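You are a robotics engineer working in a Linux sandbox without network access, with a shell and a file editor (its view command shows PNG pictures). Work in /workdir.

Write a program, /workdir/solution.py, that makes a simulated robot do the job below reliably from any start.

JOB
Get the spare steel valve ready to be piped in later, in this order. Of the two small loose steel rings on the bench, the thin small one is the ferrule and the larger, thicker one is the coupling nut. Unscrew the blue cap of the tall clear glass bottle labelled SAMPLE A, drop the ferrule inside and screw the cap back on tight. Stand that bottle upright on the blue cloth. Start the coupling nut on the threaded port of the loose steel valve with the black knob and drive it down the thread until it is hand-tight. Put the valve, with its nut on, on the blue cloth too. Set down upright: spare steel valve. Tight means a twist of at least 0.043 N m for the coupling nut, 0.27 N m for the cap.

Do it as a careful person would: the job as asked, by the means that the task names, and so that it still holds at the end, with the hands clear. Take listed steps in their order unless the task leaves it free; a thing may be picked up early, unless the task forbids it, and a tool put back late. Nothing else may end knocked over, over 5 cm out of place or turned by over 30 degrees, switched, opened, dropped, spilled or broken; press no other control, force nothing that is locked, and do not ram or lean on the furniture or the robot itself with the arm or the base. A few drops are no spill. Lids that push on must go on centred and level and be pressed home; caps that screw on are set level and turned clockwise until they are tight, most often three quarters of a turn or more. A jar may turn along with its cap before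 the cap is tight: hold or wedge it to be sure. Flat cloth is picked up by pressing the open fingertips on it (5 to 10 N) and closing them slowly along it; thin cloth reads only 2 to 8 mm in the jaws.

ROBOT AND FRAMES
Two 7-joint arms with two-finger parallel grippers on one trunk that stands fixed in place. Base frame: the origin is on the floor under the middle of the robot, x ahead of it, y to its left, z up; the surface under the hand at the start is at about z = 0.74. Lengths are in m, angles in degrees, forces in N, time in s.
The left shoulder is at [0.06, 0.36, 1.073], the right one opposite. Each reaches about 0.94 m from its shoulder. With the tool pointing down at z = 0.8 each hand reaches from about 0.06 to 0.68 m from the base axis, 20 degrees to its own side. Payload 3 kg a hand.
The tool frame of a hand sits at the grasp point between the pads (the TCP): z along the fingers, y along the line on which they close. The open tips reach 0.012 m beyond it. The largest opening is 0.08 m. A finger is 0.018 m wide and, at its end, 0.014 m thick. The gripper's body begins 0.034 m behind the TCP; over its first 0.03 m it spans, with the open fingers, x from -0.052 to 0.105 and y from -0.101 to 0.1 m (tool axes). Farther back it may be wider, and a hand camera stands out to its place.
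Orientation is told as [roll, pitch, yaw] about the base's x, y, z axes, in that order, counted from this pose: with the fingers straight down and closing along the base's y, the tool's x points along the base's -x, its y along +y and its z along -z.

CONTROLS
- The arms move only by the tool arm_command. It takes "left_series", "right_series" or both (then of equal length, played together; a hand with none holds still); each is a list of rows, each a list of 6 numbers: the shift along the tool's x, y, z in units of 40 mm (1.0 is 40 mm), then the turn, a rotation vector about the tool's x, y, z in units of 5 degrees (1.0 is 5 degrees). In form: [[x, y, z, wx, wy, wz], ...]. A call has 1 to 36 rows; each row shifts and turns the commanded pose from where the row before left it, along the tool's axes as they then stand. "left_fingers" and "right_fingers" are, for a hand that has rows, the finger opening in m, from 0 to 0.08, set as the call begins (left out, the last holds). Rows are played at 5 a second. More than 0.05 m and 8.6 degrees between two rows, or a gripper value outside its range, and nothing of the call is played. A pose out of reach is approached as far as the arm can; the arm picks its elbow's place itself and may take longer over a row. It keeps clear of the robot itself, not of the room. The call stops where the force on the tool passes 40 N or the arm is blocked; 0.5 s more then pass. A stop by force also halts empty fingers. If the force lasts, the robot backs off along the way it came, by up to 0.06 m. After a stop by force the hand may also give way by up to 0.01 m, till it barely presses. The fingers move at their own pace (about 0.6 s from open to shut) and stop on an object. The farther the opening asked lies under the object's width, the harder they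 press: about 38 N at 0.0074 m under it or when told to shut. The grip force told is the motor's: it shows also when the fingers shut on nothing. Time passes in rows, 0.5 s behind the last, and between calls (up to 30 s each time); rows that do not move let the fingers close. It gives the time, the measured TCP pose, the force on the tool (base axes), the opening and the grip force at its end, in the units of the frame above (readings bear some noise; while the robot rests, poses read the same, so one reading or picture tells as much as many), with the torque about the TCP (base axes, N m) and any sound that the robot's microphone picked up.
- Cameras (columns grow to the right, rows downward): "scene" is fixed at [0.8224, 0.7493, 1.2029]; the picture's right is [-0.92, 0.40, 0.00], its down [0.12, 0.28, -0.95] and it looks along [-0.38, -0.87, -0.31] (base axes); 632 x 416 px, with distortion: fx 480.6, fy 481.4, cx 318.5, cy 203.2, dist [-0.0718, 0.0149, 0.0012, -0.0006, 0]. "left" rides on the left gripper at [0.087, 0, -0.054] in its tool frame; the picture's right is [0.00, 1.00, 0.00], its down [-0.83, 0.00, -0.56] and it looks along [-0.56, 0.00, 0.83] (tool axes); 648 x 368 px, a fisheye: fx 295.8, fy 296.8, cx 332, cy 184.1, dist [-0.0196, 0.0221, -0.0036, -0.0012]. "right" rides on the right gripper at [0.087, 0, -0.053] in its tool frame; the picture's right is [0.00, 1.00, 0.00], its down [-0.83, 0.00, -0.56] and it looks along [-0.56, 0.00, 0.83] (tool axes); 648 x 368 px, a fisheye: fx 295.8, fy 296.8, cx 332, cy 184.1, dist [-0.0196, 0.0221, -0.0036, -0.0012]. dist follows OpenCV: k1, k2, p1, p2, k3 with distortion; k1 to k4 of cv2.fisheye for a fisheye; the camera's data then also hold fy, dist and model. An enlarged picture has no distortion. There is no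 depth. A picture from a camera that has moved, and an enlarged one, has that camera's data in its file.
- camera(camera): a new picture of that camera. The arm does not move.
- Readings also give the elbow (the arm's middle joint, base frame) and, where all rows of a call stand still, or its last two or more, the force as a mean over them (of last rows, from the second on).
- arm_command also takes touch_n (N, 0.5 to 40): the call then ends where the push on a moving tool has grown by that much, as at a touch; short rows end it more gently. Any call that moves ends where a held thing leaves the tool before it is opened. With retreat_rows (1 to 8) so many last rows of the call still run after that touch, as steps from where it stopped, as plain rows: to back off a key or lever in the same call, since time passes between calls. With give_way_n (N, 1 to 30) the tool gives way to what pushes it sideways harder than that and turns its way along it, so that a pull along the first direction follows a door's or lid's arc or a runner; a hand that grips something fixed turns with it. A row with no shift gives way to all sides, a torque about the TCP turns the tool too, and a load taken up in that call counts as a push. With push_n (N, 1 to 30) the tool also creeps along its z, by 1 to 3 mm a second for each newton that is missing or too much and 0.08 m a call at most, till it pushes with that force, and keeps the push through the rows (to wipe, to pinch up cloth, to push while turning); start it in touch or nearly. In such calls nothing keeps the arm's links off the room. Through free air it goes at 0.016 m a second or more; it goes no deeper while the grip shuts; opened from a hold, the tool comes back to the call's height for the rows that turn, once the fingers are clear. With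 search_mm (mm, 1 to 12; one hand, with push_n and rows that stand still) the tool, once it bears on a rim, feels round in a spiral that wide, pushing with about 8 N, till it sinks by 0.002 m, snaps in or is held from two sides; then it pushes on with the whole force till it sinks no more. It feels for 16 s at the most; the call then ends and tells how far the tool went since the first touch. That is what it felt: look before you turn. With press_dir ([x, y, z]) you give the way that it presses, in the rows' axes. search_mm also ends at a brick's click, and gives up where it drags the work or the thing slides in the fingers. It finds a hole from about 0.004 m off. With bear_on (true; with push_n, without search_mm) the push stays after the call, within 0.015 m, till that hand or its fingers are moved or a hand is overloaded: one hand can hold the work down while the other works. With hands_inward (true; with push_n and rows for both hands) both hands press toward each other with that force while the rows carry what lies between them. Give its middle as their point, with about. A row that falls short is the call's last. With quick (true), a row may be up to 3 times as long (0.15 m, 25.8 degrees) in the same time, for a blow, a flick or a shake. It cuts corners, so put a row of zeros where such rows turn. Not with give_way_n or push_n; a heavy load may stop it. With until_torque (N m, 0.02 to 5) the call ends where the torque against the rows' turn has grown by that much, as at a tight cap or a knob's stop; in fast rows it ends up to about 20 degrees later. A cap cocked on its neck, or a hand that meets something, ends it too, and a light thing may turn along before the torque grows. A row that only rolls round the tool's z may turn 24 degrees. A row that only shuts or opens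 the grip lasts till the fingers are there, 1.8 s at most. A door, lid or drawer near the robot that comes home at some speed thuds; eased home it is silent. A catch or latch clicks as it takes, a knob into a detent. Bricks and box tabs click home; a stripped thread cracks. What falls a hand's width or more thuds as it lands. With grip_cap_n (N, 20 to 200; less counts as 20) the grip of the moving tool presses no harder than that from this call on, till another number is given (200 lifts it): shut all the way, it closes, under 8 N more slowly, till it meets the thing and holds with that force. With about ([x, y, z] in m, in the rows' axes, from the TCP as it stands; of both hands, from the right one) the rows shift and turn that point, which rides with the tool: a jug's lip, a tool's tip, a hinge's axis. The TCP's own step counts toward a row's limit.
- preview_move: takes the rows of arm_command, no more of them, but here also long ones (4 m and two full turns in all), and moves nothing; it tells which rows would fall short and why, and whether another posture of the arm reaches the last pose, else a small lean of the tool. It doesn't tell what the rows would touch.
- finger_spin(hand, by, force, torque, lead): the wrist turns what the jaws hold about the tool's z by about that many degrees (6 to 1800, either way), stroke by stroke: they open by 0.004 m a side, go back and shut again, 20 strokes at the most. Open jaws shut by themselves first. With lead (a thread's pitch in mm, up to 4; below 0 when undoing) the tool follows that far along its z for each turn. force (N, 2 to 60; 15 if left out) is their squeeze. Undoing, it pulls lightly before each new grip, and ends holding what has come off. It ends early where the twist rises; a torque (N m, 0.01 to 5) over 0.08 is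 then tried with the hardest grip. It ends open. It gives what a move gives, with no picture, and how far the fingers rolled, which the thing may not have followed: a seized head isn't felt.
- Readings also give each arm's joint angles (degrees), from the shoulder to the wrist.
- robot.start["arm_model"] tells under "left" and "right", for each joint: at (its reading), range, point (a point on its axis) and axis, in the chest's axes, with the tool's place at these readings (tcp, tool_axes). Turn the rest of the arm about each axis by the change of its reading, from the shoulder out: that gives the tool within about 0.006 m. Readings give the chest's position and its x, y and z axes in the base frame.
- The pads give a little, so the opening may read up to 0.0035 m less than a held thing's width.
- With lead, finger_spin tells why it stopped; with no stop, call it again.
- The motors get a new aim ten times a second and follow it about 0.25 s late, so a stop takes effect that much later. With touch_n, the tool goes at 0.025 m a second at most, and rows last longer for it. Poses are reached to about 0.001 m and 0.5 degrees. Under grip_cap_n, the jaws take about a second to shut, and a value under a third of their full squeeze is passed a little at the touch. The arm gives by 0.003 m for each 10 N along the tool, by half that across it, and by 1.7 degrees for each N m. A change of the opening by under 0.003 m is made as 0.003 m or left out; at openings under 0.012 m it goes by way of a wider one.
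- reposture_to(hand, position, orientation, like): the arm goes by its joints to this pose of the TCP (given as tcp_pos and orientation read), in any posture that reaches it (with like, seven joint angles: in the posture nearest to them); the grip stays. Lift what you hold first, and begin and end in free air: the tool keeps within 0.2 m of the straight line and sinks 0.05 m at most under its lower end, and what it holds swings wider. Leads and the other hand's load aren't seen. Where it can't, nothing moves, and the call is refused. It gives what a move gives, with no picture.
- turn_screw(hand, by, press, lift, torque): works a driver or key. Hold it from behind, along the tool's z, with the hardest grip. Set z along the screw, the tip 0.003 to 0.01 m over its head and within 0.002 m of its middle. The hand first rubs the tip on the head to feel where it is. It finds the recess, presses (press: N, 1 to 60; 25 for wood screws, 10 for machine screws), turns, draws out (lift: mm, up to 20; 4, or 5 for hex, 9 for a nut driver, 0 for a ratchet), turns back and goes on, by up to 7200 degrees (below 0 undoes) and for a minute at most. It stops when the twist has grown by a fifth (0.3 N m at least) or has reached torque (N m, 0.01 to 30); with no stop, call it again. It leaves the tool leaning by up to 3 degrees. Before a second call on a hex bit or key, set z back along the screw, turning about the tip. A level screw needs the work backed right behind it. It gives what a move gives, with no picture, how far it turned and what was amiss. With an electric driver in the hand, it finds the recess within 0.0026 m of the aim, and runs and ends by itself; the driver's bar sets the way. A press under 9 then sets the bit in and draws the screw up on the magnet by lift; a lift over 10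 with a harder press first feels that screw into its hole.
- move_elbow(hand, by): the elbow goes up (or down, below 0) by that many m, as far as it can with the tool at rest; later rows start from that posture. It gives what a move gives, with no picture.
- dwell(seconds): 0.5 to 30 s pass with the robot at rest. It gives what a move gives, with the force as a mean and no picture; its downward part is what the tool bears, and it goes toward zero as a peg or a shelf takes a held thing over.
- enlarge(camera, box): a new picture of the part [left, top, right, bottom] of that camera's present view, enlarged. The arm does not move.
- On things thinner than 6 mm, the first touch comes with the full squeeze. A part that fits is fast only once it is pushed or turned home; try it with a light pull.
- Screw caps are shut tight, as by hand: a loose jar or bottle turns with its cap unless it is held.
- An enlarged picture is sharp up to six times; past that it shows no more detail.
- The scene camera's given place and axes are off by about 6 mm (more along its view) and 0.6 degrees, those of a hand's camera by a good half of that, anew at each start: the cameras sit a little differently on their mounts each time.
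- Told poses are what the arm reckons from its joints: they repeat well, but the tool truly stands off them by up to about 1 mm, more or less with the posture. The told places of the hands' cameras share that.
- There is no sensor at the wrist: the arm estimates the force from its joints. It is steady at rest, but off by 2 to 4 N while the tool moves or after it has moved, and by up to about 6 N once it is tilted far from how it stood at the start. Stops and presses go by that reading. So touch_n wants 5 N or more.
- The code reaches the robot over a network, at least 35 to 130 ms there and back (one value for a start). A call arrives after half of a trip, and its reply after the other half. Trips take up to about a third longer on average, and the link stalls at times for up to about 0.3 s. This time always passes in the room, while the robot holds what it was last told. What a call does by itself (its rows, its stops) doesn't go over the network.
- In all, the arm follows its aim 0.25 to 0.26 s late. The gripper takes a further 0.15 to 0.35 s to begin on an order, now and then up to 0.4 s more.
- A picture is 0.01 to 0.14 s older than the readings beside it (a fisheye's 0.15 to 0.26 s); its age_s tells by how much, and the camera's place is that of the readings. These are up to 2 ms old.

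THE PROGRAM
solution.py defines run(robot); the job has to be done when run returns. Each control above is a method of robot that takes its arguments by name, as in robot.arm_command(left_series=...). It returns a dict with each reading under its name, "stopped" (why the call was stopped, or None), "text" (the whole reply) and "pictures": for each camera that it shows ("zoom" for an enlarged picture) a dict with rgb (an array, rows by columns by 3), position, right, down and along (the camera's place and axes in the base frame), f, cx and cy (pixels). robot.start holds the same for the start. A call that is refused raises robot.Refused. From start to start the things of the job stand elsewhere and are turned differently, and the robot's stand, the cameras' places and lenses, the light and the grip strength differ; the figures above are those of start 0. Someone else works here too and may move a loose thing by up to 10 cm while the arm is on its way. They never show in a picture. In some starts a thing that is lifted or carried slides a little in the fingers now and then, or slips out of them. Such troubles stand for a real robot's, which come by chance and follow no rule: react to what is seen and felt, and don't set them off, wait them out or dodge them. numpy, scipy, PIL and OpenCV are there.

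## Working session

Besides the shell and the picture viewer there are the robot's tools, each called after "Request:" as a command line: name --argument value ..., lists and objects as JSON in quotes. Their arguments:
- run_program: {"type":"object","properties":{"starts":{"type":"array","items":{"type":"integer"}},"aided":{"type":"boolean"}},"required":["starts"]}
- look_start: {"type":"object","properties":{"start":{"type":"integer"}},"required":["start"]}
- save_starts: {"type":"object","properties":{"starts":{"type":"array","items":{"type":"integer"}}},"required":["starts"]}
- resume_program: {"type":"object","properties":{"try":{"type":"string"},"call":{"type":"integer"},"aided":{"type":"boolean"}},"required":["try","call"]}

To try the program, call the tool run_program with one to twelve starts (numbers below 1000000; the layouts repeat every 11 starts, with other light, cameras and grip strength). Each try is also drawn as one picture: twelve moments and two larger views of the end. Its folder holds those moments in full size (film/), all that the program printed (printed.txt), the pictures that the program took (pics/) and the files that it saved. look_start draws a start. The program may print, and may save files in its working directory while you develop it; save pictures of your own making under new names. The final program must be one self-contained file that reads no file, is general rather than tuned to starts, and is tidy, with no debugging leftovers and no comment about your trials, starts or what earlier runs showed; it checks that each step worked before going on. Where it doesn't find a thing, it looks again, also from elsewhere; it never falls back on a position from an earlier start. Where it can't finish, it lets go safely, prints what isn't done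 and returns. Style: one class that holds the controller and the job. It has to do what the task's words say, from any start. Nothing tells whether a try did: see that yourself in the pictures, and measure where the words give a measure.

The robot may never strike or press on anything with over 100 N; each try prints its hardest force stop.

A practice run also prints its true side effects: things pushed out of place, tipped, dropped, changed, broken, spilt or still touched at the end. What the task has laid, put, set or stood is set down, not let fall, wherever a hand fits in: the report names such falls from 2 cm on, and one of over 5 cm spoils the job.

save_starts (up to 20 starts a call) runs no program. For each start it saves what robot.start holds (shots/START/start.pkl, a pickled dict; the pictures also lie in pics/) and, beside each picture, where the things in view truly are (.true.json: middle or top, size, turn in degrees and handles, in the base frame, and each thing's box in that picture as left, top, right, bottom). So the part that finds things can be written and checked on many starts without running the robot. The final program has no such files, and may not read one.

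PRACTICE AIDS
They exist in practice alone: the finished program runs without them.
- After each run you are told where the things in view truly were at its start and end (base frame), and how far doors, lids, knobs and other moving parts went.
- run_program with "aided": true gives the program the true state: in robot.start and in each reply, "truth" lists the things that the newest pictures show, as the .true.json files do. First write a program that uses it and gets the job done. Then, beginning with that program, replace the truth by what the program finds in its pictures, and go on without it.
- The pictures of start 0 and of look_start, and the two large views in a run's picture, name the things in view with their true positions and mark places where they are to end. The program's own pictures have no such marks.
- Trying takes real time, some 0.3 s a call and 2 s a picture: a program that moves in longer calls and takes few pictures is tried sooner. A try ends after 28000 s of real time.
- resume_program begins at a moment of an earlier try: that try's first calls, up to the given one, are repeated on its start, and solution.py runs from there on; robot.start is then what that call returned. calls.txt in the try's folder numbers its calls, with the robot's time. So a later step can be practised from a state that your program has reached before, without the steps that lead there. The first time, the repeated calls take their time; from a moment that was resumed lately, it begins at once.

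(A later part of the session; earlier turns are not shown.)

Request:
run_program --starts '[0,1,2,3,4,5,6,7,8,9,10]' --aided true

```text
start 0: the program ran to its end; ended at 903 s after 532 calls; force stops 0; side effects: none; picture: runs/030_start0/film.png
truly, at the start (base frame, m): lab bottle middle [0.595, -0.219, 0.808], turned 124.0 degrees; steel ferrule middle [0.782, -0.204, 0.744], turned -31.0 degrees; wiping cloth middle [0.417, 0.148, 0.741], its own corners [[0.295, 0.274, 0.741], [0.29, 0.035, 0.741], [0.531, 0.028, 0.741], [0.536, 0.267, 0.741]], 100% lying open; spare angle valve middle [0.468, -0.358, 0.79], turned -130.0 degrees; cap middle [0.595, -0.219, 0.869], turned 124.0 degrees; front organiser lid middle [0.697, 0.277, 0.896], turned to -0.0 degrees (shut 0.0, open 100.0); second organiser lid middle [0.754, 0.277, 0.896], turned to -0.0 degrees (shut 0.0, open 100.0); slit foam collar middle [0.765, -0.387, 0.907]; spare valve knob middle [0.501, -0.314, 0.764], turned to -0.0 degrees (shut 0.0, open 180.0); foam pad middle [0.762, -0.384, 0.882]; lid middle [0.59, 0.36, 0.829], turned -90.0 degrees; ultrasonic cleaner lid middle [0.762, -0.396, 0.867], turned to -0.0 degrees (shut 0.0, open 100.0); soapy water tray middle [0.578, -0.4, 0.761], turned -90.0 degrees; third organiser lid middle [0.811, 0.277, 0.896], turned to -0.0 degrees (shut 0.0, open 100.0); marker pen middle [0.655, 0.025, 0.749], turned -82.0 degrees; silica sand jar middle [0.59, 0.36, 0.786], turned -90.0 degrees
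truly, at the end (base frame, m): lab bottle middle [0.469, 0.2, 0.809], turned 111.0 degrees; steel ferrule middle [0.466, 0.181, 0.75], turned -179.0 degrees; wiping cloth middle [0.417, 0.148, 0.741], its own corners [[0.295, 0.274, 0.741], [0.29, 0.035, 0.741], [0.531, 0.028, 0.741], [0.536, 0.267, 0.741]], 100% lying open; spare angle valve middle [0.371, 0.103, 0.791], turned 115.0 degrees; slit foam collar middle [0.765, -0.387, 0.907]; soapy water tray middle [0.578, -0.4, 0.761], turned -90.0 degrees; foam pad middle [0.762, -0.384, 0.882]; ultrasonic cleaner lid middle [0.762, -0.396, 0.867], turned to -0.0 degrees (shut 0.0, open 100.0); cap middle [0.469, 0.2, 0.87], turned 104.0 degrees; lid middle [0.59, 0.44, 0.829], turned -90.0 degrees; lid middle [0.59, 0.36, 0.829], turned -90.0 degrees; ultrasonic cleaner start key middle [0.754, -0.293, 0.815], slid to -0.0 (shut 0.0, open 0.002); lab thermometer middle [0.31, -0.55, 0.745], turned -90.0 degrees; silica gel jar middle [0.59, 0.44, 0.786], turned -90.0 degrees; measuring jug middle [0.64, -0.65, 0.812], turned -70.0 degrees; ultrasonic cleaner middle [0.771, -0.394, 0.802], turned -92.0 degrees
truly, parts that move: front organiser lid turns from 0 (shut) to 100 (open) degrees: -0 at the start, -0 to -0 on the way, -0 at the end; second organiser lid turns from 0 (shut) to 100 (open) degrees: -0 at the start, -0 to -0 on the way, -0 at the end; spare valve knob turns from 0 (shut) to 180 (open) degrees: -0 at the start, -0 to -0 on the way, 0 at the end; ultrasonic cleaner lid turns from 0 (shut) to 100 (open) degrees: -0 at the start, -0 to -0 on the way, -0 at the end; third organiser lid turns from 0 (shut) to 100 (open) degrees: -0 at the start, -0 to -0 on the way, -0 at the end; ultrasonic cleaner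 start key slides from 0 (shut) to 2 (open) mm: -0 at the start, -0 to -0 on the way, -0 at the end; lower rod holder slides from 0 (shut) to 170 (open) mm: 0 at the start, 0 to 0 on the way, 0 at the end; lower rod holder bolt turns from 0 (shut) to 360 (open) degrees: 0 at the start, 0 to 0 on the way, 0 at the end
trouble 111 park_cap injected slip
trouble 240 close_bottle the cap is not to be found within reach
Done.

start 1: the program ran to its end; ended at 665 s after 581 calls; force stops 0; side effects: none; picture: runs/030_start1/film.png
truly, at the start (base frame, m): lab bottle middle [0.49, -0.218, 0.808], turned -128.0 degrees; steel ferrule middle [0.853, -0.144, 0.744], turned 164.0 degrees; wiping cloth middle [0.367, 0.098, 0.741], its own corners [[0.244, 0.224, 0.741], [0.24, -0.015, 0.741], [0.481, -0.022, 0.741], [0.486, 0.217, 0.741]], 100% lying open; spare angle valve middle [0.39, -0.497, 0.79], turned -39.0 degrees; slit foam collar middle [0.715, -0.436, 0.907]; front organiser lid middle [0.647, 0.227, 0.896], turned to -0.0 degrees (shut 0.0, open 100.0); cap middle [0.49, -0.218, 0.869], turned -128.0 degrees; spare valve knob middle [0.346, -0.465, 0.764], turned to -0.0 degrees (shut 0.0, open 180.0); foam pad middle [0.712, -0.434, 0.882]; ultrasonic cleaner lid middle [0.712, -0.446, 0.867], turned to -0.0 degrees (shut 0.0, open 100.0); soapy water tray middle [0.528, -0.45, 0.761], turned -90.0 degrees; second organiser lid middle [0.704, 0.227, 0.896], turned to -0.0 degrees (shut 0.0, open 100.0); third organiser lid middle [0.761, 0.227, 0.896], turned to -0.0 degrees (shut 0.0, open 100.0); measuring jug middle [0.59, -0.7, 0.812], turned -70.0 degrees; ultrasonic cleaner start key middle [0.704, -0.343, 0.815], slid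 to -0.0 (shut 0.0, open 0.002); lab thermometer middle [0.26, -0.6, 0.745], turned -90.0 degrees
truly, at the end (base frame, m): lab bottle middle [0.538, 0.0, 0.808], turned -128.0 degrees; steel ferrule middle [0.387, -0.1, 0.744], turned 154.0 degrees; wiping cloth middle [0.367, 0.098, 0.741], its own corners [[0.244, 0.224, 0.741], [0.24, -0.015, 0.741], [0.481, -0.022, 0.741], [0.486, 0.217, 0.741]], 100% lying open; spare angle valve middle [0.39, -0.497, 0.79], turned -39.0 degrees; marker pen middle [0.605, -0.025, 0.749], turned -82.0 degrees; centring ring middle [0.644, 0.175, 0.832], turned 30.0 degrees; cap middle [0.433, -0.231, 0.753], turned -95.0 degrees; blank flange middle [0.702, 0.149, 0.834], turned 30.0 degrees; front organiser lid middle [0.647, 0.227, 0.896], turned to -0.0 degrees (shut 0.0, open 100.0); second organiser lid middle [0.704, 0.227, 0.896], turned to -0.0 degrees (shut 0.0, open 100.0); centring ring middle [0.646, 0.227, 0.832], turned -10.0 degrees; blank flange middle [0.703, 0.201, 0.834], turned -10.0 degrees; flange clamp jaw middle [0.769, 0.142, 0.836], turned to -0.0 degrees (shut 0.0, open 110.0); method sheet middle [0.735, -0.192, 0.74], its own corners [[0.61, -0.097, 0.74], [0.603, -0.279, 0.74], [0.86, -0.288, 0.74], [0.867, -0.106, 0.74]], 100% lying open; lid middle [0.54, 0.39, 0.829], turned -90.0 degrees; third organiser lid middle [0.761, 0.227, 0.896], turned to -0.0 degrees (shut 0.0, open 100.0)
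truly, parts that move: front organiser lid turns from 0 (shut) to 100 (open) degrees: -0 at the start, -0 to -0 on the way, -0 at the end; spare valve knob turns from 0 (shut) to 180 (open) degrees: -0 at the start, -0 to -0 on the way, -0 at the end; ultrasonic cleaner lid turns from 0 (shut) to 100 (open) degrees: -0 at the start, -0 to -0 on the way, -0 at the end; second organiser lid turns from 0 (shut) to 100 (open) degrees: -0 at the start, -0 to -0 on the way, -0 at the end; third organiser lid turns from 0 (shut) to 100 (open) degrees: -0 at the start, -0 to -0 on the way, -0 at the end; ultrasonic cleaner start key slides from 0 (shut) to 2 (open) mm: -0 at the start, -0 to -0 on the way, -0 at the end; lower rod holder bolt turns from 0 (shut) to 360 (open) degrees: 0 at the start, 0 to 0 on the way, 0 at the end; lower rod holder slides from 0 (shut) to 170 (open) mm: 0 at the start, 0 to 0 on the way, 0 at the end
trouble 153 drop_ferrule injected slip
trouble 257 drop_ferrule the jaws missed the ferrule
trouble 433 drop_ferrule no place to look from is in reach
trouble 503 drop_ferrule no place to look from is in reach
trouble 573 drop_ferrule no place to look from is in reach
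Stopped: no place to look from is in reach. Not done: drop the ferrule into the bottle; screw the cap on tight; stand the bottle on the cloth; get the nut within reach; take hold of the valve; screw the nut onto the valve; stand the valve on the cloth; check that the bottle is still on the cloth.

start 2: the program ran to its end; ended at 897 s after 514 calls; force stops 0; side effects: coupling nut tipped; picture: runs/030_start2/film.png
truly, at the start (base frame, m): lab bottle middle [0.513, -0.234, 0.808], turned -14.0 degrees; steel ferrule middle [0.726, -0.148, 0.744], turned -108.0 degrees; wiping cloth middle [0.367, 0.098, 0.741], its own corners [[0.245, 0.224, 0.741], [0.24, -0.015, 0.741], [0.481, -0.022, 0.741], [0.486, 0.217, 0.741]], 100% lying open; spare angle valve middle [0.309, -0.197, 0.79], turned -144.0 degrees; slit foam collar middle [0.715, -0.437, 0.907]; foam pad middle [0.712, -0.434, 0.882]; ultrasonic cleaner lid middle [0.712, -0.446, 0.867], turned to -0.0 degrees (shut 0.0, open 100.0); cap middle [0.513, -0.234, 0.869], turned -14.0 degrees; ultrasonic cleaner start key middle [0.704, -0.343, 0.815], slid to -0.0 (shut 0.0, open 0.002); ultrasonic cleaner middle [0.721, -0.444, 0.802], turned -92.0 degrees; soapy water tray middle [0.528, -0.45, 0.761], turned -90.0 degrees; lower rod holder bolt middle [0.937, -0.451, 1.075], turned to 0.0 degrees (shut 0.0, open 360.0); lower rod holder middle [0.937, -0.488, 1.078], slid to 0.0 (shut 0.0, open 0.17); spare lead plug middle [0.734, -0.308, 0.748], turned -90.0 degrees; measuring jug middle [0.59, -0.7, 0.812], turned -70.0 degrees; spare valve knob middle [0.352, -0.162, 0.764], turned to -0.0 degrees (shut 0.0, open 180.0)
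truly, at the end (base frame, m): 
truly, parts that move: ultrasonic cleaner lid turns from 0 (shut) to 100 (open) degrees: -0 at the start, -0 to -0 on the way, -0 at the end; ultrasonic cleaner start key slides from 0 (shut) to 2 (open) mm: -0 at the start, -0 to -0 on the way, -0 at the end; lower rod holder bolt turns from 0 (shut) to 360 (open) degrees: 0 at the start, 0 to 0 on the way, 0 at the end; lower rod holder slides from 0 (shut) to 170 (open) mm: 0 at the start, 0 to 0 on the way, 0 at the end; spare valve knob turns from 0 (shut) to 180 (open) degrees: -0 at the start, -0 to -0 on the way, 0 at the end; front organiser lid turns from 0 (shut) to 100 (open) degrees: -0 at the start, -0 to -0 on the way, -0 at the end; second organiser lid turns from 0 (shut) to 100 (open) degrees: -0 at the start, -0 to -0 on the way, -0 at the end; third organiser lid turns from 0 (shut) to 100 (open) degrees: -0 at the start, -0 to -0 on the way, -0 at the end
trouble 319 fit_nut injected slip
trouble 397 fit_nut the nut did not go over the thread
trouble 428 fit_nut the nut did not go over the thread
trouble 465 fit_nut the nut did not go over the thread
trouble 494 fit_nut the nut did not go over the thread
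Stopped: the nut did not go over the thread. Not done: screw the nut onto the valve; stand the valve on the cloth; check that the bottle is still on the cloth.

start 3: the program ran to its end; ended at 849 s after 466 calls; force stops 0; side effects: none; picture: runs/030_start3/film.png
truly, at the start (base frame, m): lab bottle middle [0.541, -0.294, 0.808], turned 100.0 degrees; steel ferrule middle [0.676, -0.379, 0.744], turned 121.0 degrees; wiping cloth middle [0.367, -0.002, 0.741], its own corners [[0.244, 0.124, 0.741], [0.24, -0.115, 0.741], [0.481, -0.122, 0.741], [0.486, 0.117, 0.741]], 100% lying open; spare angle valve middle [0.299, -0.269, 0.79], turned 68.0 degrees; front organiser lid middle [0.647, 0.127, 0.896], turned to -0.0 degrees (shut 0.0, open 100.0); second organiser lid middle [0.704, 0.127, 0.896], turned to -0.0 degrees (shut 0.0, open 100.0); cap middle [0.541, -0.294, 0.869], turned 100.0 degrees; third organiser lid middle [0.761, 0.127, 0.896], turned to -0.0 degrees (shut 0.0, open 100.0); centring ring middle [0.646, 0.127, 0.832], turned -10.0 degrees; flange clamp middle [0.748, 0.042, 0.836], turned -90.0 degrees; spare valve knob middle [0.281, -0.322, 0.764], turned to -0.0 degrees (shut 0.0, open 180.0); rear organiser lid middle [0.818, 0.127, 0.896], turned to -0.0 degrees (shut 0.0, open 100.0); flange clamp middle [0.746, 0.13, 0.836], turned -90.0 degrees; hose nozzle middle [0.815, 0.049, 0.851], turned 30.0 degrees; lid middle [0.54, 0.21, 0.829], turned -90.0 degrees; hose nozzle middle [0.817, 0.101, 0.851], turned -10.0 degrees
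truly, at the end (base frame, m): lab bottle middle [0.42, 0.043, 0.809], turned 97.0 degrees; steel ferrule middle [0.419, 0.043, 0.75], turned 180.0 degrees; wiping cloth middle [0.367, -0.002, 0.741], its own corners [[0.244, 0.124, 0.741], [0.24, -0.115, 0.741], [0.481, -0.122, 0.741], [0.486, 0.117, 0.741]], 100% lying open; spare angle valve middle [0.321, -0.052, 0.791], turned 120.0 degrees; slit foam collar middle [0.715, -0.536, 0.907]; foam pad middle [0.712, -0.534, 0.882]; ultrasonic cleaner start key middle [0.704, -0.443, 0.815], slid to -0.0 (shut 0.0, open 0.002); ultrasonic cleaner lid middle [0.712, -0.546, 0.867], turned to -0.0 degrees (shut 0.0, open 100.0); lid middle [0.54, 0.29, 0.829], turned -90.0 degrees; soapy water tray middle [0.528, -0.55, 0.761], turned -90.0 degrees; coupling nut middle [0.324, -0.052, 0.835], turned 87.0 degrees; spare valve knob middle [0.351, -0.098, 0.764], turned to 0.0 degrees (shut 0.0, open 180.0); lid middle [0.54, 0.21, 0.829], turned -90.0 degrees; silica gel jar middle [0.54, 0.29, 0.786], turned -90.0 degrees
truly, parts that move: front organiser lid turns from 0 (shut) to 100 (open) degrees: -0 at the start, -0 to -0 on the way, -0 at the end; second organiser lid turns from 0 (shut) to 100 (open) degrees: -0 at the start, -0 to -0 on the way, -0 at the end; third organiser lid turns from 0 (shut) to 100 (open) degrees: -0 at the start, -0 to -0 on the way, -0 at the end; spare valve knob turns from 0 (shut) to 180 (open) degrees: -0 at the start, -0 to -0 on the way, 0 at the end; rear organiser lid turns from 0 (shut) to 100 (open) degrees: -0 at the start, -0 to -0 on the way, -0 at the end; ultrasonic cleaner lid turns from 0 (shut) to 100 (open) degrees: -0 at the start, -0 to -0 on the way, -0 at the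 end; ultrasonic cleaner start key slides from 0 (shut) to 2 (open) mm: -0 at the start, -0 to -0 on the way, -0 at the end; lower rod holder bolt turns from 0 (shut) to 360 (open) degrees: 0 at the start, 0 to 0 on the way, 0 at the end
trouble 129 drop_ferrule the right hand was held up (stopped in row 20 (right hand): the held thing left the tool; the commanded pose i
trouble 178 close_bottle injected slip
trouble 346 fit_nut the right hand was held up (stopped in row 7 (right hand): the held thing left the tool; the commanded pose is
Done.

start 4: the program ran to its end; ended at 806 s after 522 calls; force stops 0; side effects: none; picture: runs/030_start4/film.png
truly, at the start (base frame, m): lab bottle middle [0.504, -0.075, 0.808], turned -55.0 degrees; steel ferrule middle [0.79, -0.121, 0.744], turned 159.0 degrees; wiping cloth middle [0.367, 0.098, 0.741], its own corners [[0.244, 0.224, 0.741], [0.24, -0.015, 0.741], [0.481, -0.022, 0.741], [0.486, 0.217, 0.741]], 100% lying open; spare angle valve middle [0.337, -0.397, 0.79], turned -48.0 degrees; front organiser lid middle [0.647, 0.227, 0.896], turned to -0.0 degrees (shut 0.0, open 100.0); second organiser lid middle [0.704, 0.227, 0.896], turned to -0.0 degrees (shut 0.0, open 100.0); third organiser lid middle [0.761, 0.227, 0.896], turned to -0.0 degrees (shut 0.0, open 100.0); rear organiser lid middle [0.818, 0.227, 0.896], turned to -0.0 degrees (shut 0.0, open 100.0); blank flange middle [0.702, 0.149, 0.834], turned 30.0 degrees; slit foam collar middle [0.715, -0.436, 0.907]; blank flange middle [0.703, 0.201, 0.834], turned -10.0 degrees; blank flange middle [0.701, 0.253, 0.834], turned -50.0 degrees; flange clamp jaw middle [0.769, 0.142, 0.836], turned to -0.0 degrees (shut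 0.0, open 110.0); foam pad middle [0.712, -0.434, 0.882]; flange clamp jaw middle [0.767, 0.23, 0.836], turned to -0.0 degrees (shut 0.0, open 110.0); ultrasonic cleaner lid middle [0.712, -0.446, 0.867], turned to -0.0 degrees (shut 0.0, open 100.0)
truly, at the end (base frame, m): lab bottle middle [0.423, 0.151, 0.809], turned -71.0 degrees; steel ferrule middle [0.423, 0.15, 0.75], turned 133.0 degrees; wiping cloth middle [0.367, 0.098, 0.741], its own corners [[0.244, 0.224, 0.741], [0.24, -0.015, 0.741], [0.481, -0.022, 0.741], [0.486, 0.217, 0.741]], 100% lying open; spare angle valve middle [0.371, -0.286, 0.773], turned -10.0 degrees; slit foam collar middle [0.715, -0.436, 0.907]; foam pad middle [0.712, -0.434, 0.882]; ultrasonic cleaner lid middle [0.712, -0.446, 0.867], turned to -0.0 degrees (shut 0.0, open 100.0); soapy water tray middle [0.528, -0.45, 0.761], turned -90.0 degrees; spare valve knob middle [0.315, -0.301, 0.754], turned to 0.0 degrees (shut 0.0, open 180.0); lid middle [0.54, 0.39, 0.829], turned -90.0 degrees; ultrasonic cleaner start key middle [0.704, -0.343, 0.815], slid to -0.0 (shut 0.0, open 0.002); lid middle [0.54, 0.31, 0.829], turned -90.0 degrees; cap middle [0.423, 0.151, 0.87], turned -111.0 degrees; ultrasonic cleaner middle [0.721, -0.444, 0.802], turned -91.0 degrees; silica gel jar middle [0.54, 0.39, 0.786], turned -90.0 degrees; silica sand jar middle [0.54, 0.31, 0.786], turned -90.0 degrees
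truly, parts that move: front organiser lid turns from 0 (shut) to 100 (open) degrees: -0 at the start, -0 to -0 on the way, -0 at the end; second organiser lid turns from 0 (shut) to 100 (open) degrees: -0 at the start, -0 to -0 on the way, -0 at the end; third organiser lid turns from 0 (shut) to 100 (open) degrees: -0 at the start, -0 to -0 on the way, -0 at the end; rear organiser lid turns from 0 (shut) to 100 (open) degrees: -0 at the start, -0 to -0 on the way, -0 at the end; flange clamp jaw turns from 0 (shut) to 110 (open) degrees: -0 at the start, -0 to -0 on the way, -0 at the end; flange clamp jaw turns from 0 (shut) to 110 (open) degrees: -0 at the start, -0 to -0 on the way, -0 at the end; ultrasonic cleaner lid turns from 0 (shut) to 100 (open) degrees: -0 at the start, -0 to -0 on the way, -0 at the end; ultrasonic cleaner start key slides from 0 (shut) to 2 (open) mm: -0 at the start, -0 to -0 on the way, -0 at the end
trouble 150 close_bottle the right hand was held up (stopped in row 3 (right hand): the force on the tool changed by as much as was ask
trouble 283 hold_valve injected slip
trouble 342 hold_valve the valve is not to be found within reach
trouble 400 hold_valve the valve is not to be found within reach
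trouble 458 hold_valve the valve is not to be found within reach
trouble 516 hold_valve the valve is not to be found within reach
Stopped: the valve is not to be found within reach. Not done: take hold of the valve; screw the nut onto the valve; stand the valve on the cloth; check that the bottle is still on the cloth.

start 5: the program ran to its end; ended at 806 s after 467 calls; force stops 0; side effects: none; picture: runs/030_start5/film.png
truly, at the start (base frame, m): lab bottle middle [0.481, -0.086, 0.808], turned 137.0 degrees; steel ferrule middle [0.68, -0.129, 0.744], turned -20.0 degrees; wiping cloth middle [0.367, 0.098, 0.741], its own corners [[0.245, 0.224, 0.741], [0.24, -0.015, 0.741], [0.481, -0.022, 0.741], [0.486, 0.217, 0.741]], 100% lying open; spare angle valve middle [0.384, -0.412, 0.79], turned -170.0 degrees; cap middle [0.481, -0.086, 0.869], turned 137.0 degrees; spare valve knob middle [0.438, -0.4, 0.764], turned to -0.0 degrees (shut 0.0, open 180.0); slit foam collar middle [0.715, -0.437, 0.907]; foam pad middle [0.712, -0.434, 0.882]; ultrasonic cleaner lid middle [0.712, -0.446, 0.867], turned to -0.0 degrees (shut 0.0, open 100.0); soapy water tray middle [0.528, -0.45, 0.761], turned -90.0 degrees; ultrasonic cleaner start key middle [0.704, -0.343, 0.815], slid to -0.0 (shut 0.0, open 0.002); ultrasonic cleaner middle [0.721, -0.444, 0.802], turned -92.0 degrees
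truly, at the end (base frame, m): lab bottle middle [0.42, 0.152, 0.809], turned 126.0 degrees; steel ferrule middle [0.42, 0.152, 0.75], turned -35.0 degrees; wiping cloth middle [0.367, 0.098, 0.741], its own corners [[0.245, 0.224, 0.741], [0.24, -0.015, 0.741], [0.481, -0.022, 0.741], [0.486, 0.217, 0.741]], 100% lying open; spare angle valve middle [0.322, 0.05, 0.791], turned 170.0 degrees; slit foam collar middle [0.715, -0.437, 0.907]; foam pad middle [0.712, -0.434, 0.882]; ultrasonic cleaner lid middle [0.712, -0.446, 0.867], turned to -0.0 degrees (shut 0.0, open 100.0); soapy water tray middle [0.528, -0.45, 0.761], turned -90.0 degrees; lid middle [0.54, 0.39, 0.829], turned -90.0 degrees; ultrasonic cleaner start key middle [0.704, -0.343, 0.815], slid to -0.0 (shut 0.0, open 0.002); lid middle [0.54, 0.31, 0.829], turned -90.0 degrees; cap middle [0.42, 0.152, 0.87], turned -87.0 degrees; ultrasonic cleaner middle [0.721, -0.444, 0.802], turned -92.0 degrees; silica gel jar middle [0.54, 0.39, 0.786], turned -90.0 degrees; silica sand jar middle [0.54, 0.31, 0.786], turned -90.0 degrees
truly, parts that move: spare valve knob turns from 0 (shut) to 180 (open) degrees: -0 at the start, -0 to -0 on the way, 0 at the end; ultrasonic cleaner lid turns from 0 (shut) to 100 (open) degrees: -0 at the start, -0 to -0 on the way, -0 at the end; ultrasonic cleaner start key slides from 0 (shut) to 2 (open) mm: -0 at the start, -0 to -0 on the way, -0 at the end; front organiser lid turns from 0 (shut) to 100 (open) degrees: -0 at the start, -0 to -0 on the way, -0 at the end; second organiser lid turns from 0 (shut) to 100 (open) degrees: -0 at the start, -0 to -0 on the way, -0 at the end; third organiser lid turns from 0 (shut) to 100 (open) degrees: -0 at the start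, -0 to -0 on the way, -0 at the end; rear organiser lid turns from 0 (shut) to 100 (open) degrees: -0 at the start, -0 to -0 on the way, -0 at the end; tube furnace upper latch turns from 0 (shut) to 100 (open) degrees: 14 at the start, 14 to 14 on the way, 14 at the end
trouble 110 park_cap injected slip
trouble 401 stand_valve injected slip
Done.

start 6: the program ran to its end; ended at 1389 s after 871 calls; force stops 0; side effects: none; picture: runs/030_start6/film.png
truly, at the start (base frame, m): lab bottle middle [0.587, -0.384, 0.808], turned 0.0 degrees; steel ferrule middle [0.731, -0.294, 0.744], turned 78.0 degrees; wiping cloth middle [0.417, -0.052, 0.741], its own corners [[0.294, 0.074, 0.741], [0.29, -0.165, 0.741], [0.531, -0.172, 0.741], [0.536, 0.067, 0.741]], 100% lying open; spare angle valve middle [0.439, -0.269, 0.79], turned 6.0 degrees; front organiser lid middle [0.697, 0.077, 0.896], turned to -0.0 degrees (shut 0.0, open 100.0); second organiser lid middle [0.754, 0.077, 0.896], turned to -0.0 degrees (shut 0.0, open 100.0); lid middle [0.59, 0.16, 0.829], turned -90.0 degrees; third organiser lid middle [0.811, 0.077, 0.896], turned to -0.0 degrees (shut 0.0, open 100.0); cap middle [0.587, -0.384, 0.869], turned 0.0 degrees; lid middle [0.59, 0.24, 0.829], turned -90.0 degrees; silica sand jar middle [0.59, 0.16, 0.786], turned -90.0 degrees; rear organiser lid middle [0.868, 0.077, 0.896], turned to -0.0 degrees (shut 0.0, open 100.0); spare valve knob middle [0.385, -0.278, 0.764], turned to -0.0 degrees (shut 0.0, open 180.0); marker pen middle [0.655, -0.175, 0.749], turned -82.0 degrees; black parts organiser middle [0.823, 0.077, 0.82], turned -90.0 degrees
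truly, at the end (base frame, m): lab bottle middle [0.467, -0.521, 0.808], turned -33.0 degrees; steel ferrule middle [0.503, -0.273, 0.752], turned 31.0 degrees; wiping cloth middle [0.417, -0.052, 0.741], its own corners [[0.294, 0.074, 0.741], [0.29, -0.165, 0.741], [0.531, -0.172, 0.741], [0.536, 0.067, 0.741]], 100% lying open; spare angle valve middle [0.405, -0.397, 0.79], turned 46.0 degrees; spare valve knob middle [0.369, -0.439, 0.764], turned to 0.0 degrees (shut 0.0, open 180.0); cap middle [0.565, -0.4, 0.753], turned 98.0 degrees; slit foam collar middle [0.765, -0.586, 0.907]; ultrasonic cleaner start key middle [0.754, -0.493, 0.815], slid to -0.0 (shut 0.0, open 0.002); soapy water tray middle [0.578, -0.6, 0.761], turned -90.0 degrees; foam pad middle [0.762, -0.584, 0.882]; marker pen middle [0.655, -0.175, 0.749], turned -82.0 degrees
truly, parts that move: front organiser lid turns from 0 (shut) to 100 (open) degrees: -0 at the start, -0 to -0 on the way, -0 at the end; second organiser lid turns from 0 (shut) to 100 (open) degrees: -0 at the start, -0 to -0 on the way, -0 at the end; third organiser lid turns from 0 (shut) to 100 (open) degrees: -0 at the start, -0 to -0 on the way, -0 at the end; rear organiser lid turns from 0 (shut) to 100 (open) degrees: -0 at the start, -0 to -0 on the way, -0 at the end; spare valve knob turns from 0 (shut) to 180 (open) degrees: -0 at the start, -0 to -0 on the way, 0 at the end; ultrasonic cleaner start key slides from 0 (shut) to 2 (open) mm: -0 at the start, -0 to -0 on the way, -0 at the end; ultrasonic cleaner lid turns from 0 (shut) to 100 (open) degrees: -0 at the start, -0 to -0 on the way, -0 at the end; flange clamp jaw turns from 0 (shut) to 110 (open) degrees: -0 at the start, -0 to -0 on the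 way, 0 at the end
trouble 154 drop_ferrule injected slip
trouble 232 drop_ferrule the left hand fell short
trouble 446 drop_ferrule the ferrule is not to be found within reach
trouble 656 drop_ferrule the ferrule is not to be found within reach
trouble 863 drop_ferrule the ferrule is not to be found within reach
Stopped: the ferrule is not to be found within reach. Not done: drop the ferrule into the bottle; screw the cap on tight; stand the bottle on the cloth; get the nut within reach; take hold of the valve; screw the nut onto the valve; stand the valve on the cloth; check that the bottle is still on the cloth.

start 7: the program ran to its end; ended at 915 s after 476 calls; force stops 1, the hardest at 45 N; side effects: coupling nut tipped; picture: runs/030_start7/film.png
truly, at the start (base frame, m): lab bottle middle [0.544, -0.224, 0.808], turned 62.0 degrees; steel ferrule middle [0.725, -0.13, 0.744], turned -83.0 degrees; wiping cloth middle [0.367, 0.098, 0.741], its own corners [[0.244, 0.224, 0.741], [0.24, -0.015, 0.741], [0.481, -0.022, 0.741], [0.486, 0.217, 0.741]], 100% lying open; spare angle valve middle [0.393, -0.484, 0.79], turned 107.0 degrees; cap middle [0.544, -0.224, 0.869], turned 62.0 degrees; front organiser lid middle [0.647, 0.227, 0.896], turned to -0.0 degrees (shut 0.0, open 100.0); second organiser lid middle [0.704, 0.227, 0.896], turned to -0.0 degrees (shut 0.0, open 100.0); marker pen middle [0.605, -0.025, 0.749], turned -82.0 degrees; slit foam collar middle [0.715, -0.436, 0.907]; third organiser lid middle [0.761, 0.227, 0.896], turned to -0.0 degrees (shut 0.0, open 100.0); foam pad middle [0.712, -0.434, 0.882]; ultrasonic cleaner lid middle [0.712, -0.446, 0.867], turned to -0.0 degrees (shut 0.0, open 100.0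); lid middle [0.54, 0.31, 0.829], turned -90.0 degrees; rear organiser lid middle [0.818, 0.227, 0.896], turned to -0.0 degrees (shut 0.0, open 100.0); black parts organiser middle [0.773, 0.227, 0.82], turned -90.0 degrees; soapy water tray middle [0.528, -0.45, 0.761], turned -90.0 degrees
truly, at the end (base frame, m): 
truly, parts that move: front organiser lid turns from 0 (shut) to 100 (open) degrees: -0 at the start, -0 to -0 on the way, -0 at the end; second organiser lid turns from 0 (shut) to 100 (open) degrees: -0 at the start, -0 to -0 on the way, -0 at the end; third organiser lid turns from 0 (shut) to 100 (open) degrees: -0 at the start, -0 to -0 on the way, -0 at the end; ultrasonic cleaner lid turns from 0 (shut) to 100 (open) degrees: -0 at the start, -0 to -0 on the way, -0 at the end; rear organiser lid turns from 0 (shut) to 100 (open) degrees: -0 at the start, -0 to -0 on the way, -0 at the end; ultrasonic cleaner start key slides from 0 (shut) to 2 (open) mm: -0 at the start, -0 to -0 on the way, -0 at the end; spare valve knob turns from 0 (shut) to 180 (open) degrees: -0 at the start, -0 to -0 on the way, 0 at the end; lower rod holder bolt turns from 0 (shut) to 360 (open) degrees: 0 at the start, 0 to 0 on the way, 0 at the end
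trouble 298 fit_nut injected slip
trouble 354 fit_nut the nut did not go over the thread
trouble 387 fit_nut the nut did not go over the thread
trouble 420 fit_nut the nut did not go over the thread
trouble 455 fit_nut the nut did not go over the thread
Stopped: the nut did not go over the thread. Not done: screw the nut onto the valve; stand the valve on the cloth; check that the bottle is still on the cloth.

start 8: the program ran to its end; ended at 850 s after 562 calls; force stops 0; side effects: none; picture: runs/030_start8/film.png
truly, at the start (base frame, m): lab bottle middle [0.555, -0.252, 0.808], turned -169.0 degrees; steel ferrule middle [0.787, -0.148, 0.744], turned 24.0 degrees; wiping cloth middle [0.417, 0.148, 0.741], its own corners [[0.295, 0.274, 0.741], [0.29, 0.035, 0.741], [0.531, 0.028, 0.741], [0.536, 0.267, 0.741]], 100% lying open; spare angle valve middle [0.434, -0.324, 0.79], turned -104.0 degrees; front organiser lid middle [0.697, 0.277, 0.896], turned to -0.0 degrees (shut 0.0, open 100.0); cap middle [0.555, -0.252, 0.869], turned -169.0 degrees; second organiser lid middle [0.754, 0.277, 0.896], turned to -0.0 degrees (shut 0.0, open 100.0); lid middle [0.59, 0.36, 0.829], turned -90.0 degrees; third organiser lid middle [0.811, 0.277, 0.896], turned to -0.0 degrees (shut 0.0, open 100.0); marker pen middle [0.655, 0.025, 0.749], turned -82.0 degrees; spare valve knob middle [0.445, -0.27, 0.764], turned to -0.0 degrees (shut 0.0, open 180.0); silica sand jar middle [0.59, 0.36, 0.786], turned -90.0 degrees; slit foam collar middle [0.765, -0.387, 0.907]; rear organiser lid middle [0.868, 0.277, 0.896], turned to -0.0 degrees (shut 0.0, open 100.0); lid middle [0.59, 0.44, 0.829], turned -90.0 degrees; foam pad middle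 [0.762, -0.384, 0.882]
truly, at the end (base frame, m): lab bottle middle [0.47, 0.2, 0.809], turned -159.0 degrees; steel ferrule middle [0.776, -0.147, 0.744], turned 27.0 degrees; wiping cloth middle [0.417, 0.148, 0.741], its own corners [[0.295, 0.274, 0.741], [0.29, 0.035, 0.741], [0.531, 0.028, 0.741], [0.536, 0.267, 0.741]], 100% lying open; spare angle valve middle [0.359, 0.099, 0.793], turned 152.0 degrees; slit foam collar middle [0.765, -0.387, 0.907]; soapy water tray middle [0.578, -0.4, 0.761], turned -90.0 degrees; foam pad middle [0.762, -0.384, 0.882]; ultrasonic cleaner lid middle [0.762, -0.396, 0.867], turned to -0.0 degrees (shut 0.0, open 100.0); cap middle [0.47, 0.2, 0.87], turned 165.0 degrees; lid middle [0.59, 0.44, 0.829], turned -90.0 degrees; lid middle [0.59, 0.36, 0.829], turned -90.0 degrees; ultrasonic cleaner start key middle [0.754, -0.293, 0.815], slid to -0.0 (shut 0.0, open 0.002); lab thermometer middle [0.31, -0.55, 0.745], turned -90.0 degrees; silica gel jar middle [0.59, 0.44, 0.786], turned -90.0 degrees; measuring jug middle [0.64, -0.65, 0.812], turned -70.0 degrees; ultrasonic cleaner middle [0.771, -0.394, 0.802], turned -92.0 degrees
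truly, parts that move: front organiser lid turns from 0 (shut) to 100 (open) degrees: -0 at the start, -0 to -0 on the way, -0 at the end; second organiser lid turns from 0 (shut) to 100 (open) degrees: -0 at the start, -0 to -0 on the way, -0 at the end; third organiser lid turns from 0 (shut) to 100 (open) degrees: -0 at the start, -0 to -0 on the way, -0 at the end; spare valve knob turns from 0 (shut) to 180 (open) degrees: -0 at the start, -0 to -0 on the way, 0 at the end; rear organiser lid turns from 0 (shut) to 100 (open) degrees: -0 at the start, -0 to -0 on the way, -0 at the end; ultrasonic cleaner lid turns from 0 (shut) to 100 (open) degrees: -0 at the start, -0 to -0 on the way, -0 at the end; ultrasonic cleaner start key slides from 0 (shut) to 2 (open) mm: -0 at the start, -0 to -0 on the way, -0 at the end; lower rod holder slides from 0 (shut) to 170 (open) mm: 0 at the start, 0 to 0 on the way, 0 at the end
trouble 66 hold_bottle injected slip
trouble 186 drop_ferrule no place to look from is in reach
trouble 225 drop_ferrule no place to look from is in reach
trouble 264 drop_ferrule no place to look from is in reach
trouble 496 stand_valve injected slip
Done.

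start 9: the program ran to its end; ended at 675 s after 336 calls; force stops 0; side effects: none; picture: runs/030_start9/film.png
truly, at the start (base frame, m): lab bottle middle [0.54, -0.239, 0.808], turned 30.0 degrees; steel ferrule middle [0.707, -0.332, 0.744], turned -38.0 degrees; wiping cloth middle [0.417, 0.048, 0.741], its own corners [[0.294, 0.174, 0.741], [0.29, -0.065, 0.741], [0.531, -0.072, 0.741], [0.536, 0.167, 0.741]], 100% lying open; spare angle valve middle [0.348, -0.418, 0.79], turned -37.0 degrees; cap middle [0.54, -0.239, 0.869], turned 30.0 degrees; front organiser lid middle [0.697, 0.177, 0.896], turned to -0.0 degrees (shut 0.0, open 100.0); second organiser lid middle [0.754, 0.177, 0.896], turned to -0.0 degrees (shut 0.0, open 100.0); spare valve knob middle [0.303, -0.387, 0.764], turned to -0.0 degrees (shut 0.0, open 180.0); slit foam collar middle [0.765, -0.487, 0.907]; foam pad middle [0.762, -0.484, 0.882]; third organiser lid middle [0.811, 0.177, 0.896], turned to -0.0 degrees (shut 0.0, open 100.0); soapy water tray middle [0.578, -0.5, 0.761], turned -90.0 degrees; ultrasonic cleaner lid middle [0.762, -0.496, 0.867], turned to -0.0 degrees (shut 0.0, open 100.0)
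truly, at the end (base frame, m): lab bottle middle [0.478, -0.143, 0.808], turned 31.0 degrees; steel ferrule middle [0.476, -0.144, 0.749], turned 156.0 degrees; wiping cloth middle [0.417, 0.048, 0.741], its own corners [[0.294, 0.174, 0.741], [0.29, -0.065, 0.741], [0.531, -0.072, 0.741], [0.536, 0.167, 0.741]], 100% lying open; spare angle valve middle [0.348, -0.418, 0.79], turned -37.0 degrees; cap middle [0.505, -0.269, 0.753], turned 152.0 degrees; spare valve knob middle [0.303, -0.387, 0.764], turned to -0.0 degrees (shut 0.0, open 180.0); slit foam collar middle [0.765, -0.487, 0.907]; soapy water tray middle [0.578, -0.5, 0.761], turned -90.0 degrees; foam pad middle [0.762, -0.484, 0.882]; ultrasonic cleaner lid middle [0.762, -0.496, 0.867], turned to -0.0 degrees (shut 0.0, open 100.0); lid middle [0.59, 0.34, 0.829], turned -90.0 degrees; ultrasonic cleaner start key middle [0.754, -0.393, 0.815], slid to -0.0 (shut 0.0, open 0.002); lid middle [0.59, 0.26, 0.829], turned -90.0 degrees
truly, parts that move: front organiser lid turns from 0 (shut) to 100 (open) degrees: -0 at the start, -0 to -0 on the way, -0 at the end; second organiser lid turns from 0 (shut) to 100 (open) degrees: -0 at the start, -0 to -0 on the way, -0 at the end; spare valve knob turns from 0 (shut) to 180 (open) degrees: -0 at the start, -0 to -0 on the way, -0 at the end; third organiser lid turns from 0 (shut) to 100 (open) degrees: -0 at the start, -0 to -0 on the way, -0 at the end; ultrasonic cleaner lid turns from 0 (shut) to 100 (open) degrees: -0 at the start, -0 to -0 on the way, -0 at the end; ultrasonic cleaner start key slides from 0 (shut) to 2 (open) mm: -0 at the start, -0 to -0 on the way, -0 at the end; lower rod holder bolt turns from 0 (shut) to 360 (open) degrees: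 0 at the start, 0 to 0 on the way, 0 at the end; lower rod holder slides from 0 (shut) to 170 (open) mm: 0 at the start, 0 to 0 on the way, 0 at the end
trouble 155 close_bottle injected slip
trouble 234 close_bottle the cap did not go over the thread
trouble 261 close_bottle the cap did not go over the thread
trouble 288 close_bottle the cap did not go over the thread
trouble 317 close_bottle the cap did not go over the thread
Stopped: the cap did not go over the thread. Not done: screw the cap on tight; stand the bottle on the cloth; get the nut within reach; take hold of the valve; screw the nut onto the valve; stand the valve on the cloth; check that the bottle is still on the cloth.

start 10: the program ran to its end; ended at 915 s after 501 calls; force stops 0; side effects: none; picture: runs/030_start10/film.png
truly, at the start (base frame, m): lab bottle middle [0.592, -0.28, 0.808], turned 124.0 degrees; steel ferrule middle [0.81, -0.155, 0.744], turned -2.0 degrees; wiping cloth middle [0.467, 0.098, 0.741], its own corners [[0.344, 0.224, 0.741], [0.34, -0.015, 0.741], [0.581, -0.022, 0.741], [0.586, 0.217, 0.741]], 100% lying open; spare angle valve middle [0.378, -0.392, 0.79], turned -173.0 degrees; cap middle [0.592, -0.28, 0.869], turned 124.0 degrees; slit foam collar middle [0.815, -0.436, 0.907]; spare valve knob middle [0.432, -0.382, 0.764], turned to -0.0 degrees (shut 0.0, open 180.0); foam pad middle [0.812, -0.434, 0.882]; front organiser lid middle [0.747, 0.227, 0.896], turned to -0.0 degrees (shut 0.0, open 100.0); soapy water tray middle [0.628, -0.45, 0.761], turned -90.0 degrees; lid middle [0.64, 0.31, 0.829], turned -90.0 degrees; ultrasonic cleaner lid middle [0.812, -0.446, 0.867], turned to -0.0 degrees (shut 0.0, open 100.0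)
truly, at the end (base frame, m): lab bottle middle [0.517, 0.155, 0.809], turned 111.0 degrees; steel ferrule middle [0.517, 0.155, 0.75], turned -13.0 degrees; wiping cloth middle [0.472, 0.095, 0.741], its own corners [[0.345, 0.21, 0.741], [0.355, -0.026, 0.741], [0.588, -0.017, 0.741], [0.585, 0.217, 0.741]], 100% lying open; spare angle valve middle [0.418, 0.058, 0.791], turned 121.0 degrees; soapy water tray middle [0.628, -0.45, 0.761], turned -90.0 degrees; slit foam collar middle [0.815, -0.436, 0.907]; foam pad middle [0.812, -0.434, 0.882]; lid middle [0.64, 0.39, 0.829], turned -90.0 degrees; cap middle [0.517, 0.155, 0.87], turned 95.0 degrees; ultrasonic cleaner lid middle [0.812, -0.446, 0.867], turned to -0.0 degrees (shut 0.0, open 100.0); lab thermometer middle [0.36, -0.6, 0.745], turned -90.0 degrees
truly, parts that move: spare valve knob turns from 0 (shut) to 180 (open) degrees: -0 at the start, -0 to -0 on the way, 0 at the end; front organiser lid turns from 0 (shut) to 100 (open) degrees: -0 at the start, -0 to -0 on the way, -0 at the end; ultrasonic cleaner lid turns from 0 (shut) to 100 (open) degrees: -0 at the start, -0 to -0 on the way, -0 at the end; ultrasonic cleaner start key slides from 0 (shut) to 2 (open) mm: -0 at the start, -0 to -0 on the way, -0 at the end; second organiser lid turns from 0 (shut) to 100 (open) degrees: -0 at the start, -0 to -0 on the way, -0 at the end; third organiser lid turns from 0 (shut) to 100 (open) degrees: -0 at the start, -0 to -0 on the way, -0 at the end; flange clamp jaw turns from 0 (shut) to 110 (open) degrees: -0 at the start, -0 to -0 on the way, -0 at the end; furnace lab jack knob turns from 0 (shut) to 5040 (open) degrees: -0 at the start, -0 to -0 on the way, -0 at the end
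trouble 329 fit_nut injected slip
trouble 435 stand_valve injected slip
Done.
```

```bash
cd /workdir && grep -hE "FAULT|FELL" runs/030_start{0,1,2,3,4,5,6,7,8,9,10}/log.txt | sed -e 's/, /,/g' | paste - - | awk '{$1="";print}' | cut -c1-150; echo; grep -v "   [RL] " runs/030_start8/log.txt | awk -F'[#\\]]' '$2>=130 && $2<=280' | sed -e 's/, /,/g' | cut -c1-200 | awk '!/NOT REACHED/ || c++<4' | head -40
```

```text
 #108] FAULT ('park_cap','cap',0.07) [ 0.544 -0.059 0.912] [208 #111] FELL ([0.543,-0.058,0.753],0)
 #150] FAULT ('drop_ferrule','ferrule',0.06) [ 0.455 -0.139 0.91 ] [278 #153] FELL ([0.464,-0.117,0.744],180)
 #316] FAULT ('fit_nut','nut',0.07) [ 0.409 -0.151 0.869] [536 #319] FELL ([0.658,-0.185,0.748],180)
 #175] FAULT ('close_bottle','cap',0.06) [ 0.513 -0.227 0.913] [325 #178] FELL ([0.575,-0.374,0.753],0)
 #280] FAULT ('hold_valve','valve',0.5) [ 0.38 -0.314 0.859] [497 #283] FELL ([0.371,-0.286,0.773],64)
 #107] FAULT ('park_cap','cap',0.1) [ 0.531 -0.145 0.848] [196 #110] FELL ([0.547,-0.151,0.753],0)
 #398] FAULT ('stand_valve','valve',0.4) [ 0.363 -0.111 0.861] [713 #401] FELL ([0.379,-0.168,0.792],13)
 #151] FAULT ('drop_ferrule','ferrule',0.03) [ 0.499 -0.258 0.911] [278 #154] FELL ([0.503,-0.273,0.752],90)
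 #295] FAULT ('fit_nut','nut',0.03) [ 0.424 -0.275 0.894] [534 #298] FELL ([0.597,-0.161,0.748],180)
 #63] FAULT ('hold_bottle','bottle',0.5) [ 0.494 -0.113 0.902] [105 #66] FELL ([0.523,-0.134,0.813],17)
 #493] FAULT ('stand_valve','valve',0.8) [0.374 0.09 0.861] [753 #496] FELL ([0.395,0.05,0.793],13)
 #152] FAULT ('close_bottle','cap',0.04) [ 0.513 -0.15 0.913] [304 #155] FELL ([0.744,-0.197,0.753],180)
 #326] FAULT ('fit_nut','nut',0.11) [ 0.548 -0.148 0.87 ] [607 #329] FELL ([0.547,-0.147,0.747],0)
 #432] FAULT ('stand_valve','valve',0.85) [0.42 0.055 0.861] [817 #435] FELL ([0.434,0.016,0.793],14)

[251 #143] DUMP open_bottle
[251 #143] STEP park_cap 430
[251 #143] PLACE cap [ 0.528 -0.148] 114 1.1
[263 #147] INHAND carry cap pic 28 (array([ 0. ,-0.6, 5.4]),'tilt',0) 0.0458
[270 #150] DUMP park_cap
[270 #150] STEP drop_ferrule 469
[274 #153] SIGHT bottle pic 29 [0.84] [ 0.4578 -0.0405] moved [ 1.  -0.5] true ([0.459,-0.041,0.808],0)
[274 #154] NOT REACHED right [0.437 0.021 0.943] 2 m and 6.0 degrees; no clear posture reaches the last pose from here; it does with the tool turned by [-5.0,13.0,-5.0] degrees about the base axes)
[280 #161] NOT REACHED right [ 0.786 -0.147  0.755]  would fall short: row 1 (row 1: the arm would meet the other arm; short by 0.024 m and 0.0 degrees; another posture of the arm reaches the last pos
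[280 #163] NOT REACHED right [ 0.786 -0.147  0.755]  would fall short: row 1 (row 1: the arm would meet the other arm; short by 0.024 m and 0.0 degrees; another posture of the arm reaches the last pos
[280 #165] NOT REACHED right [ 0.786 -0.147  0.755]  would fall short: row 1 (row 1: the arm would meet the other arm; short by 0.024 m and 0.0 degrees; another posture of the arm reaches the last pos
[280 #180] GRASP ferrule None
[280 #186] TROUBLE drop_ferrule RuntimeError('no place to look from is in reach')
[287 #188] STEP drop_ferrule 496
[292 #192] SIGHT bottle pic 31 [0.84] [ 0.4579 -0.0406] moved [ 0.  -0.1] true ([0.459,-0.041,0.808],0)
[298 #199] FLOOR 1
[298 #219] GRASP ferrule None
[298 #225] TROUBLE drop_ferrule RuntimeError('no place to look from is in reach')
[305 #227] STEP drop_ferrule 523
[309 #231] SIGHT bottle pic 33 [0.85] [ 0.4578 -0.0405] moved [-0.1  0.1] true ([0.459,-0.041,0.808],0)
[315 #238] FLOOR 0
[315 #258] GRASP ferrule None
[315 #264] TROUBLE drop_ferrule RuntimeError('no place to look from is in reach')
[322 #266] STEP drop_ferrule 551
[326 #270] SIGHT bottle pic 35 [0.8] [ 0.4578 -0.0407] moved [ 0.  -0.2] true ([0.459,-0.041,0.808],0)
[331 #276] FLOOR 295
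[331 #276] DUMP drop_ferrule
[331 #276] STEP close_bottle 566
[331 #277] GRASP cap (array([ 0.529,-0.148, 0.758]),'turn',90,'lean',0,'short',0.0,'crowd',0.0)
[336 #280] SIGHT cap pic 37 [0.84] [ 0.526  -0.1475] moved [-2.6  0.3] true ([0.528,-0.149,0.753],0)
```

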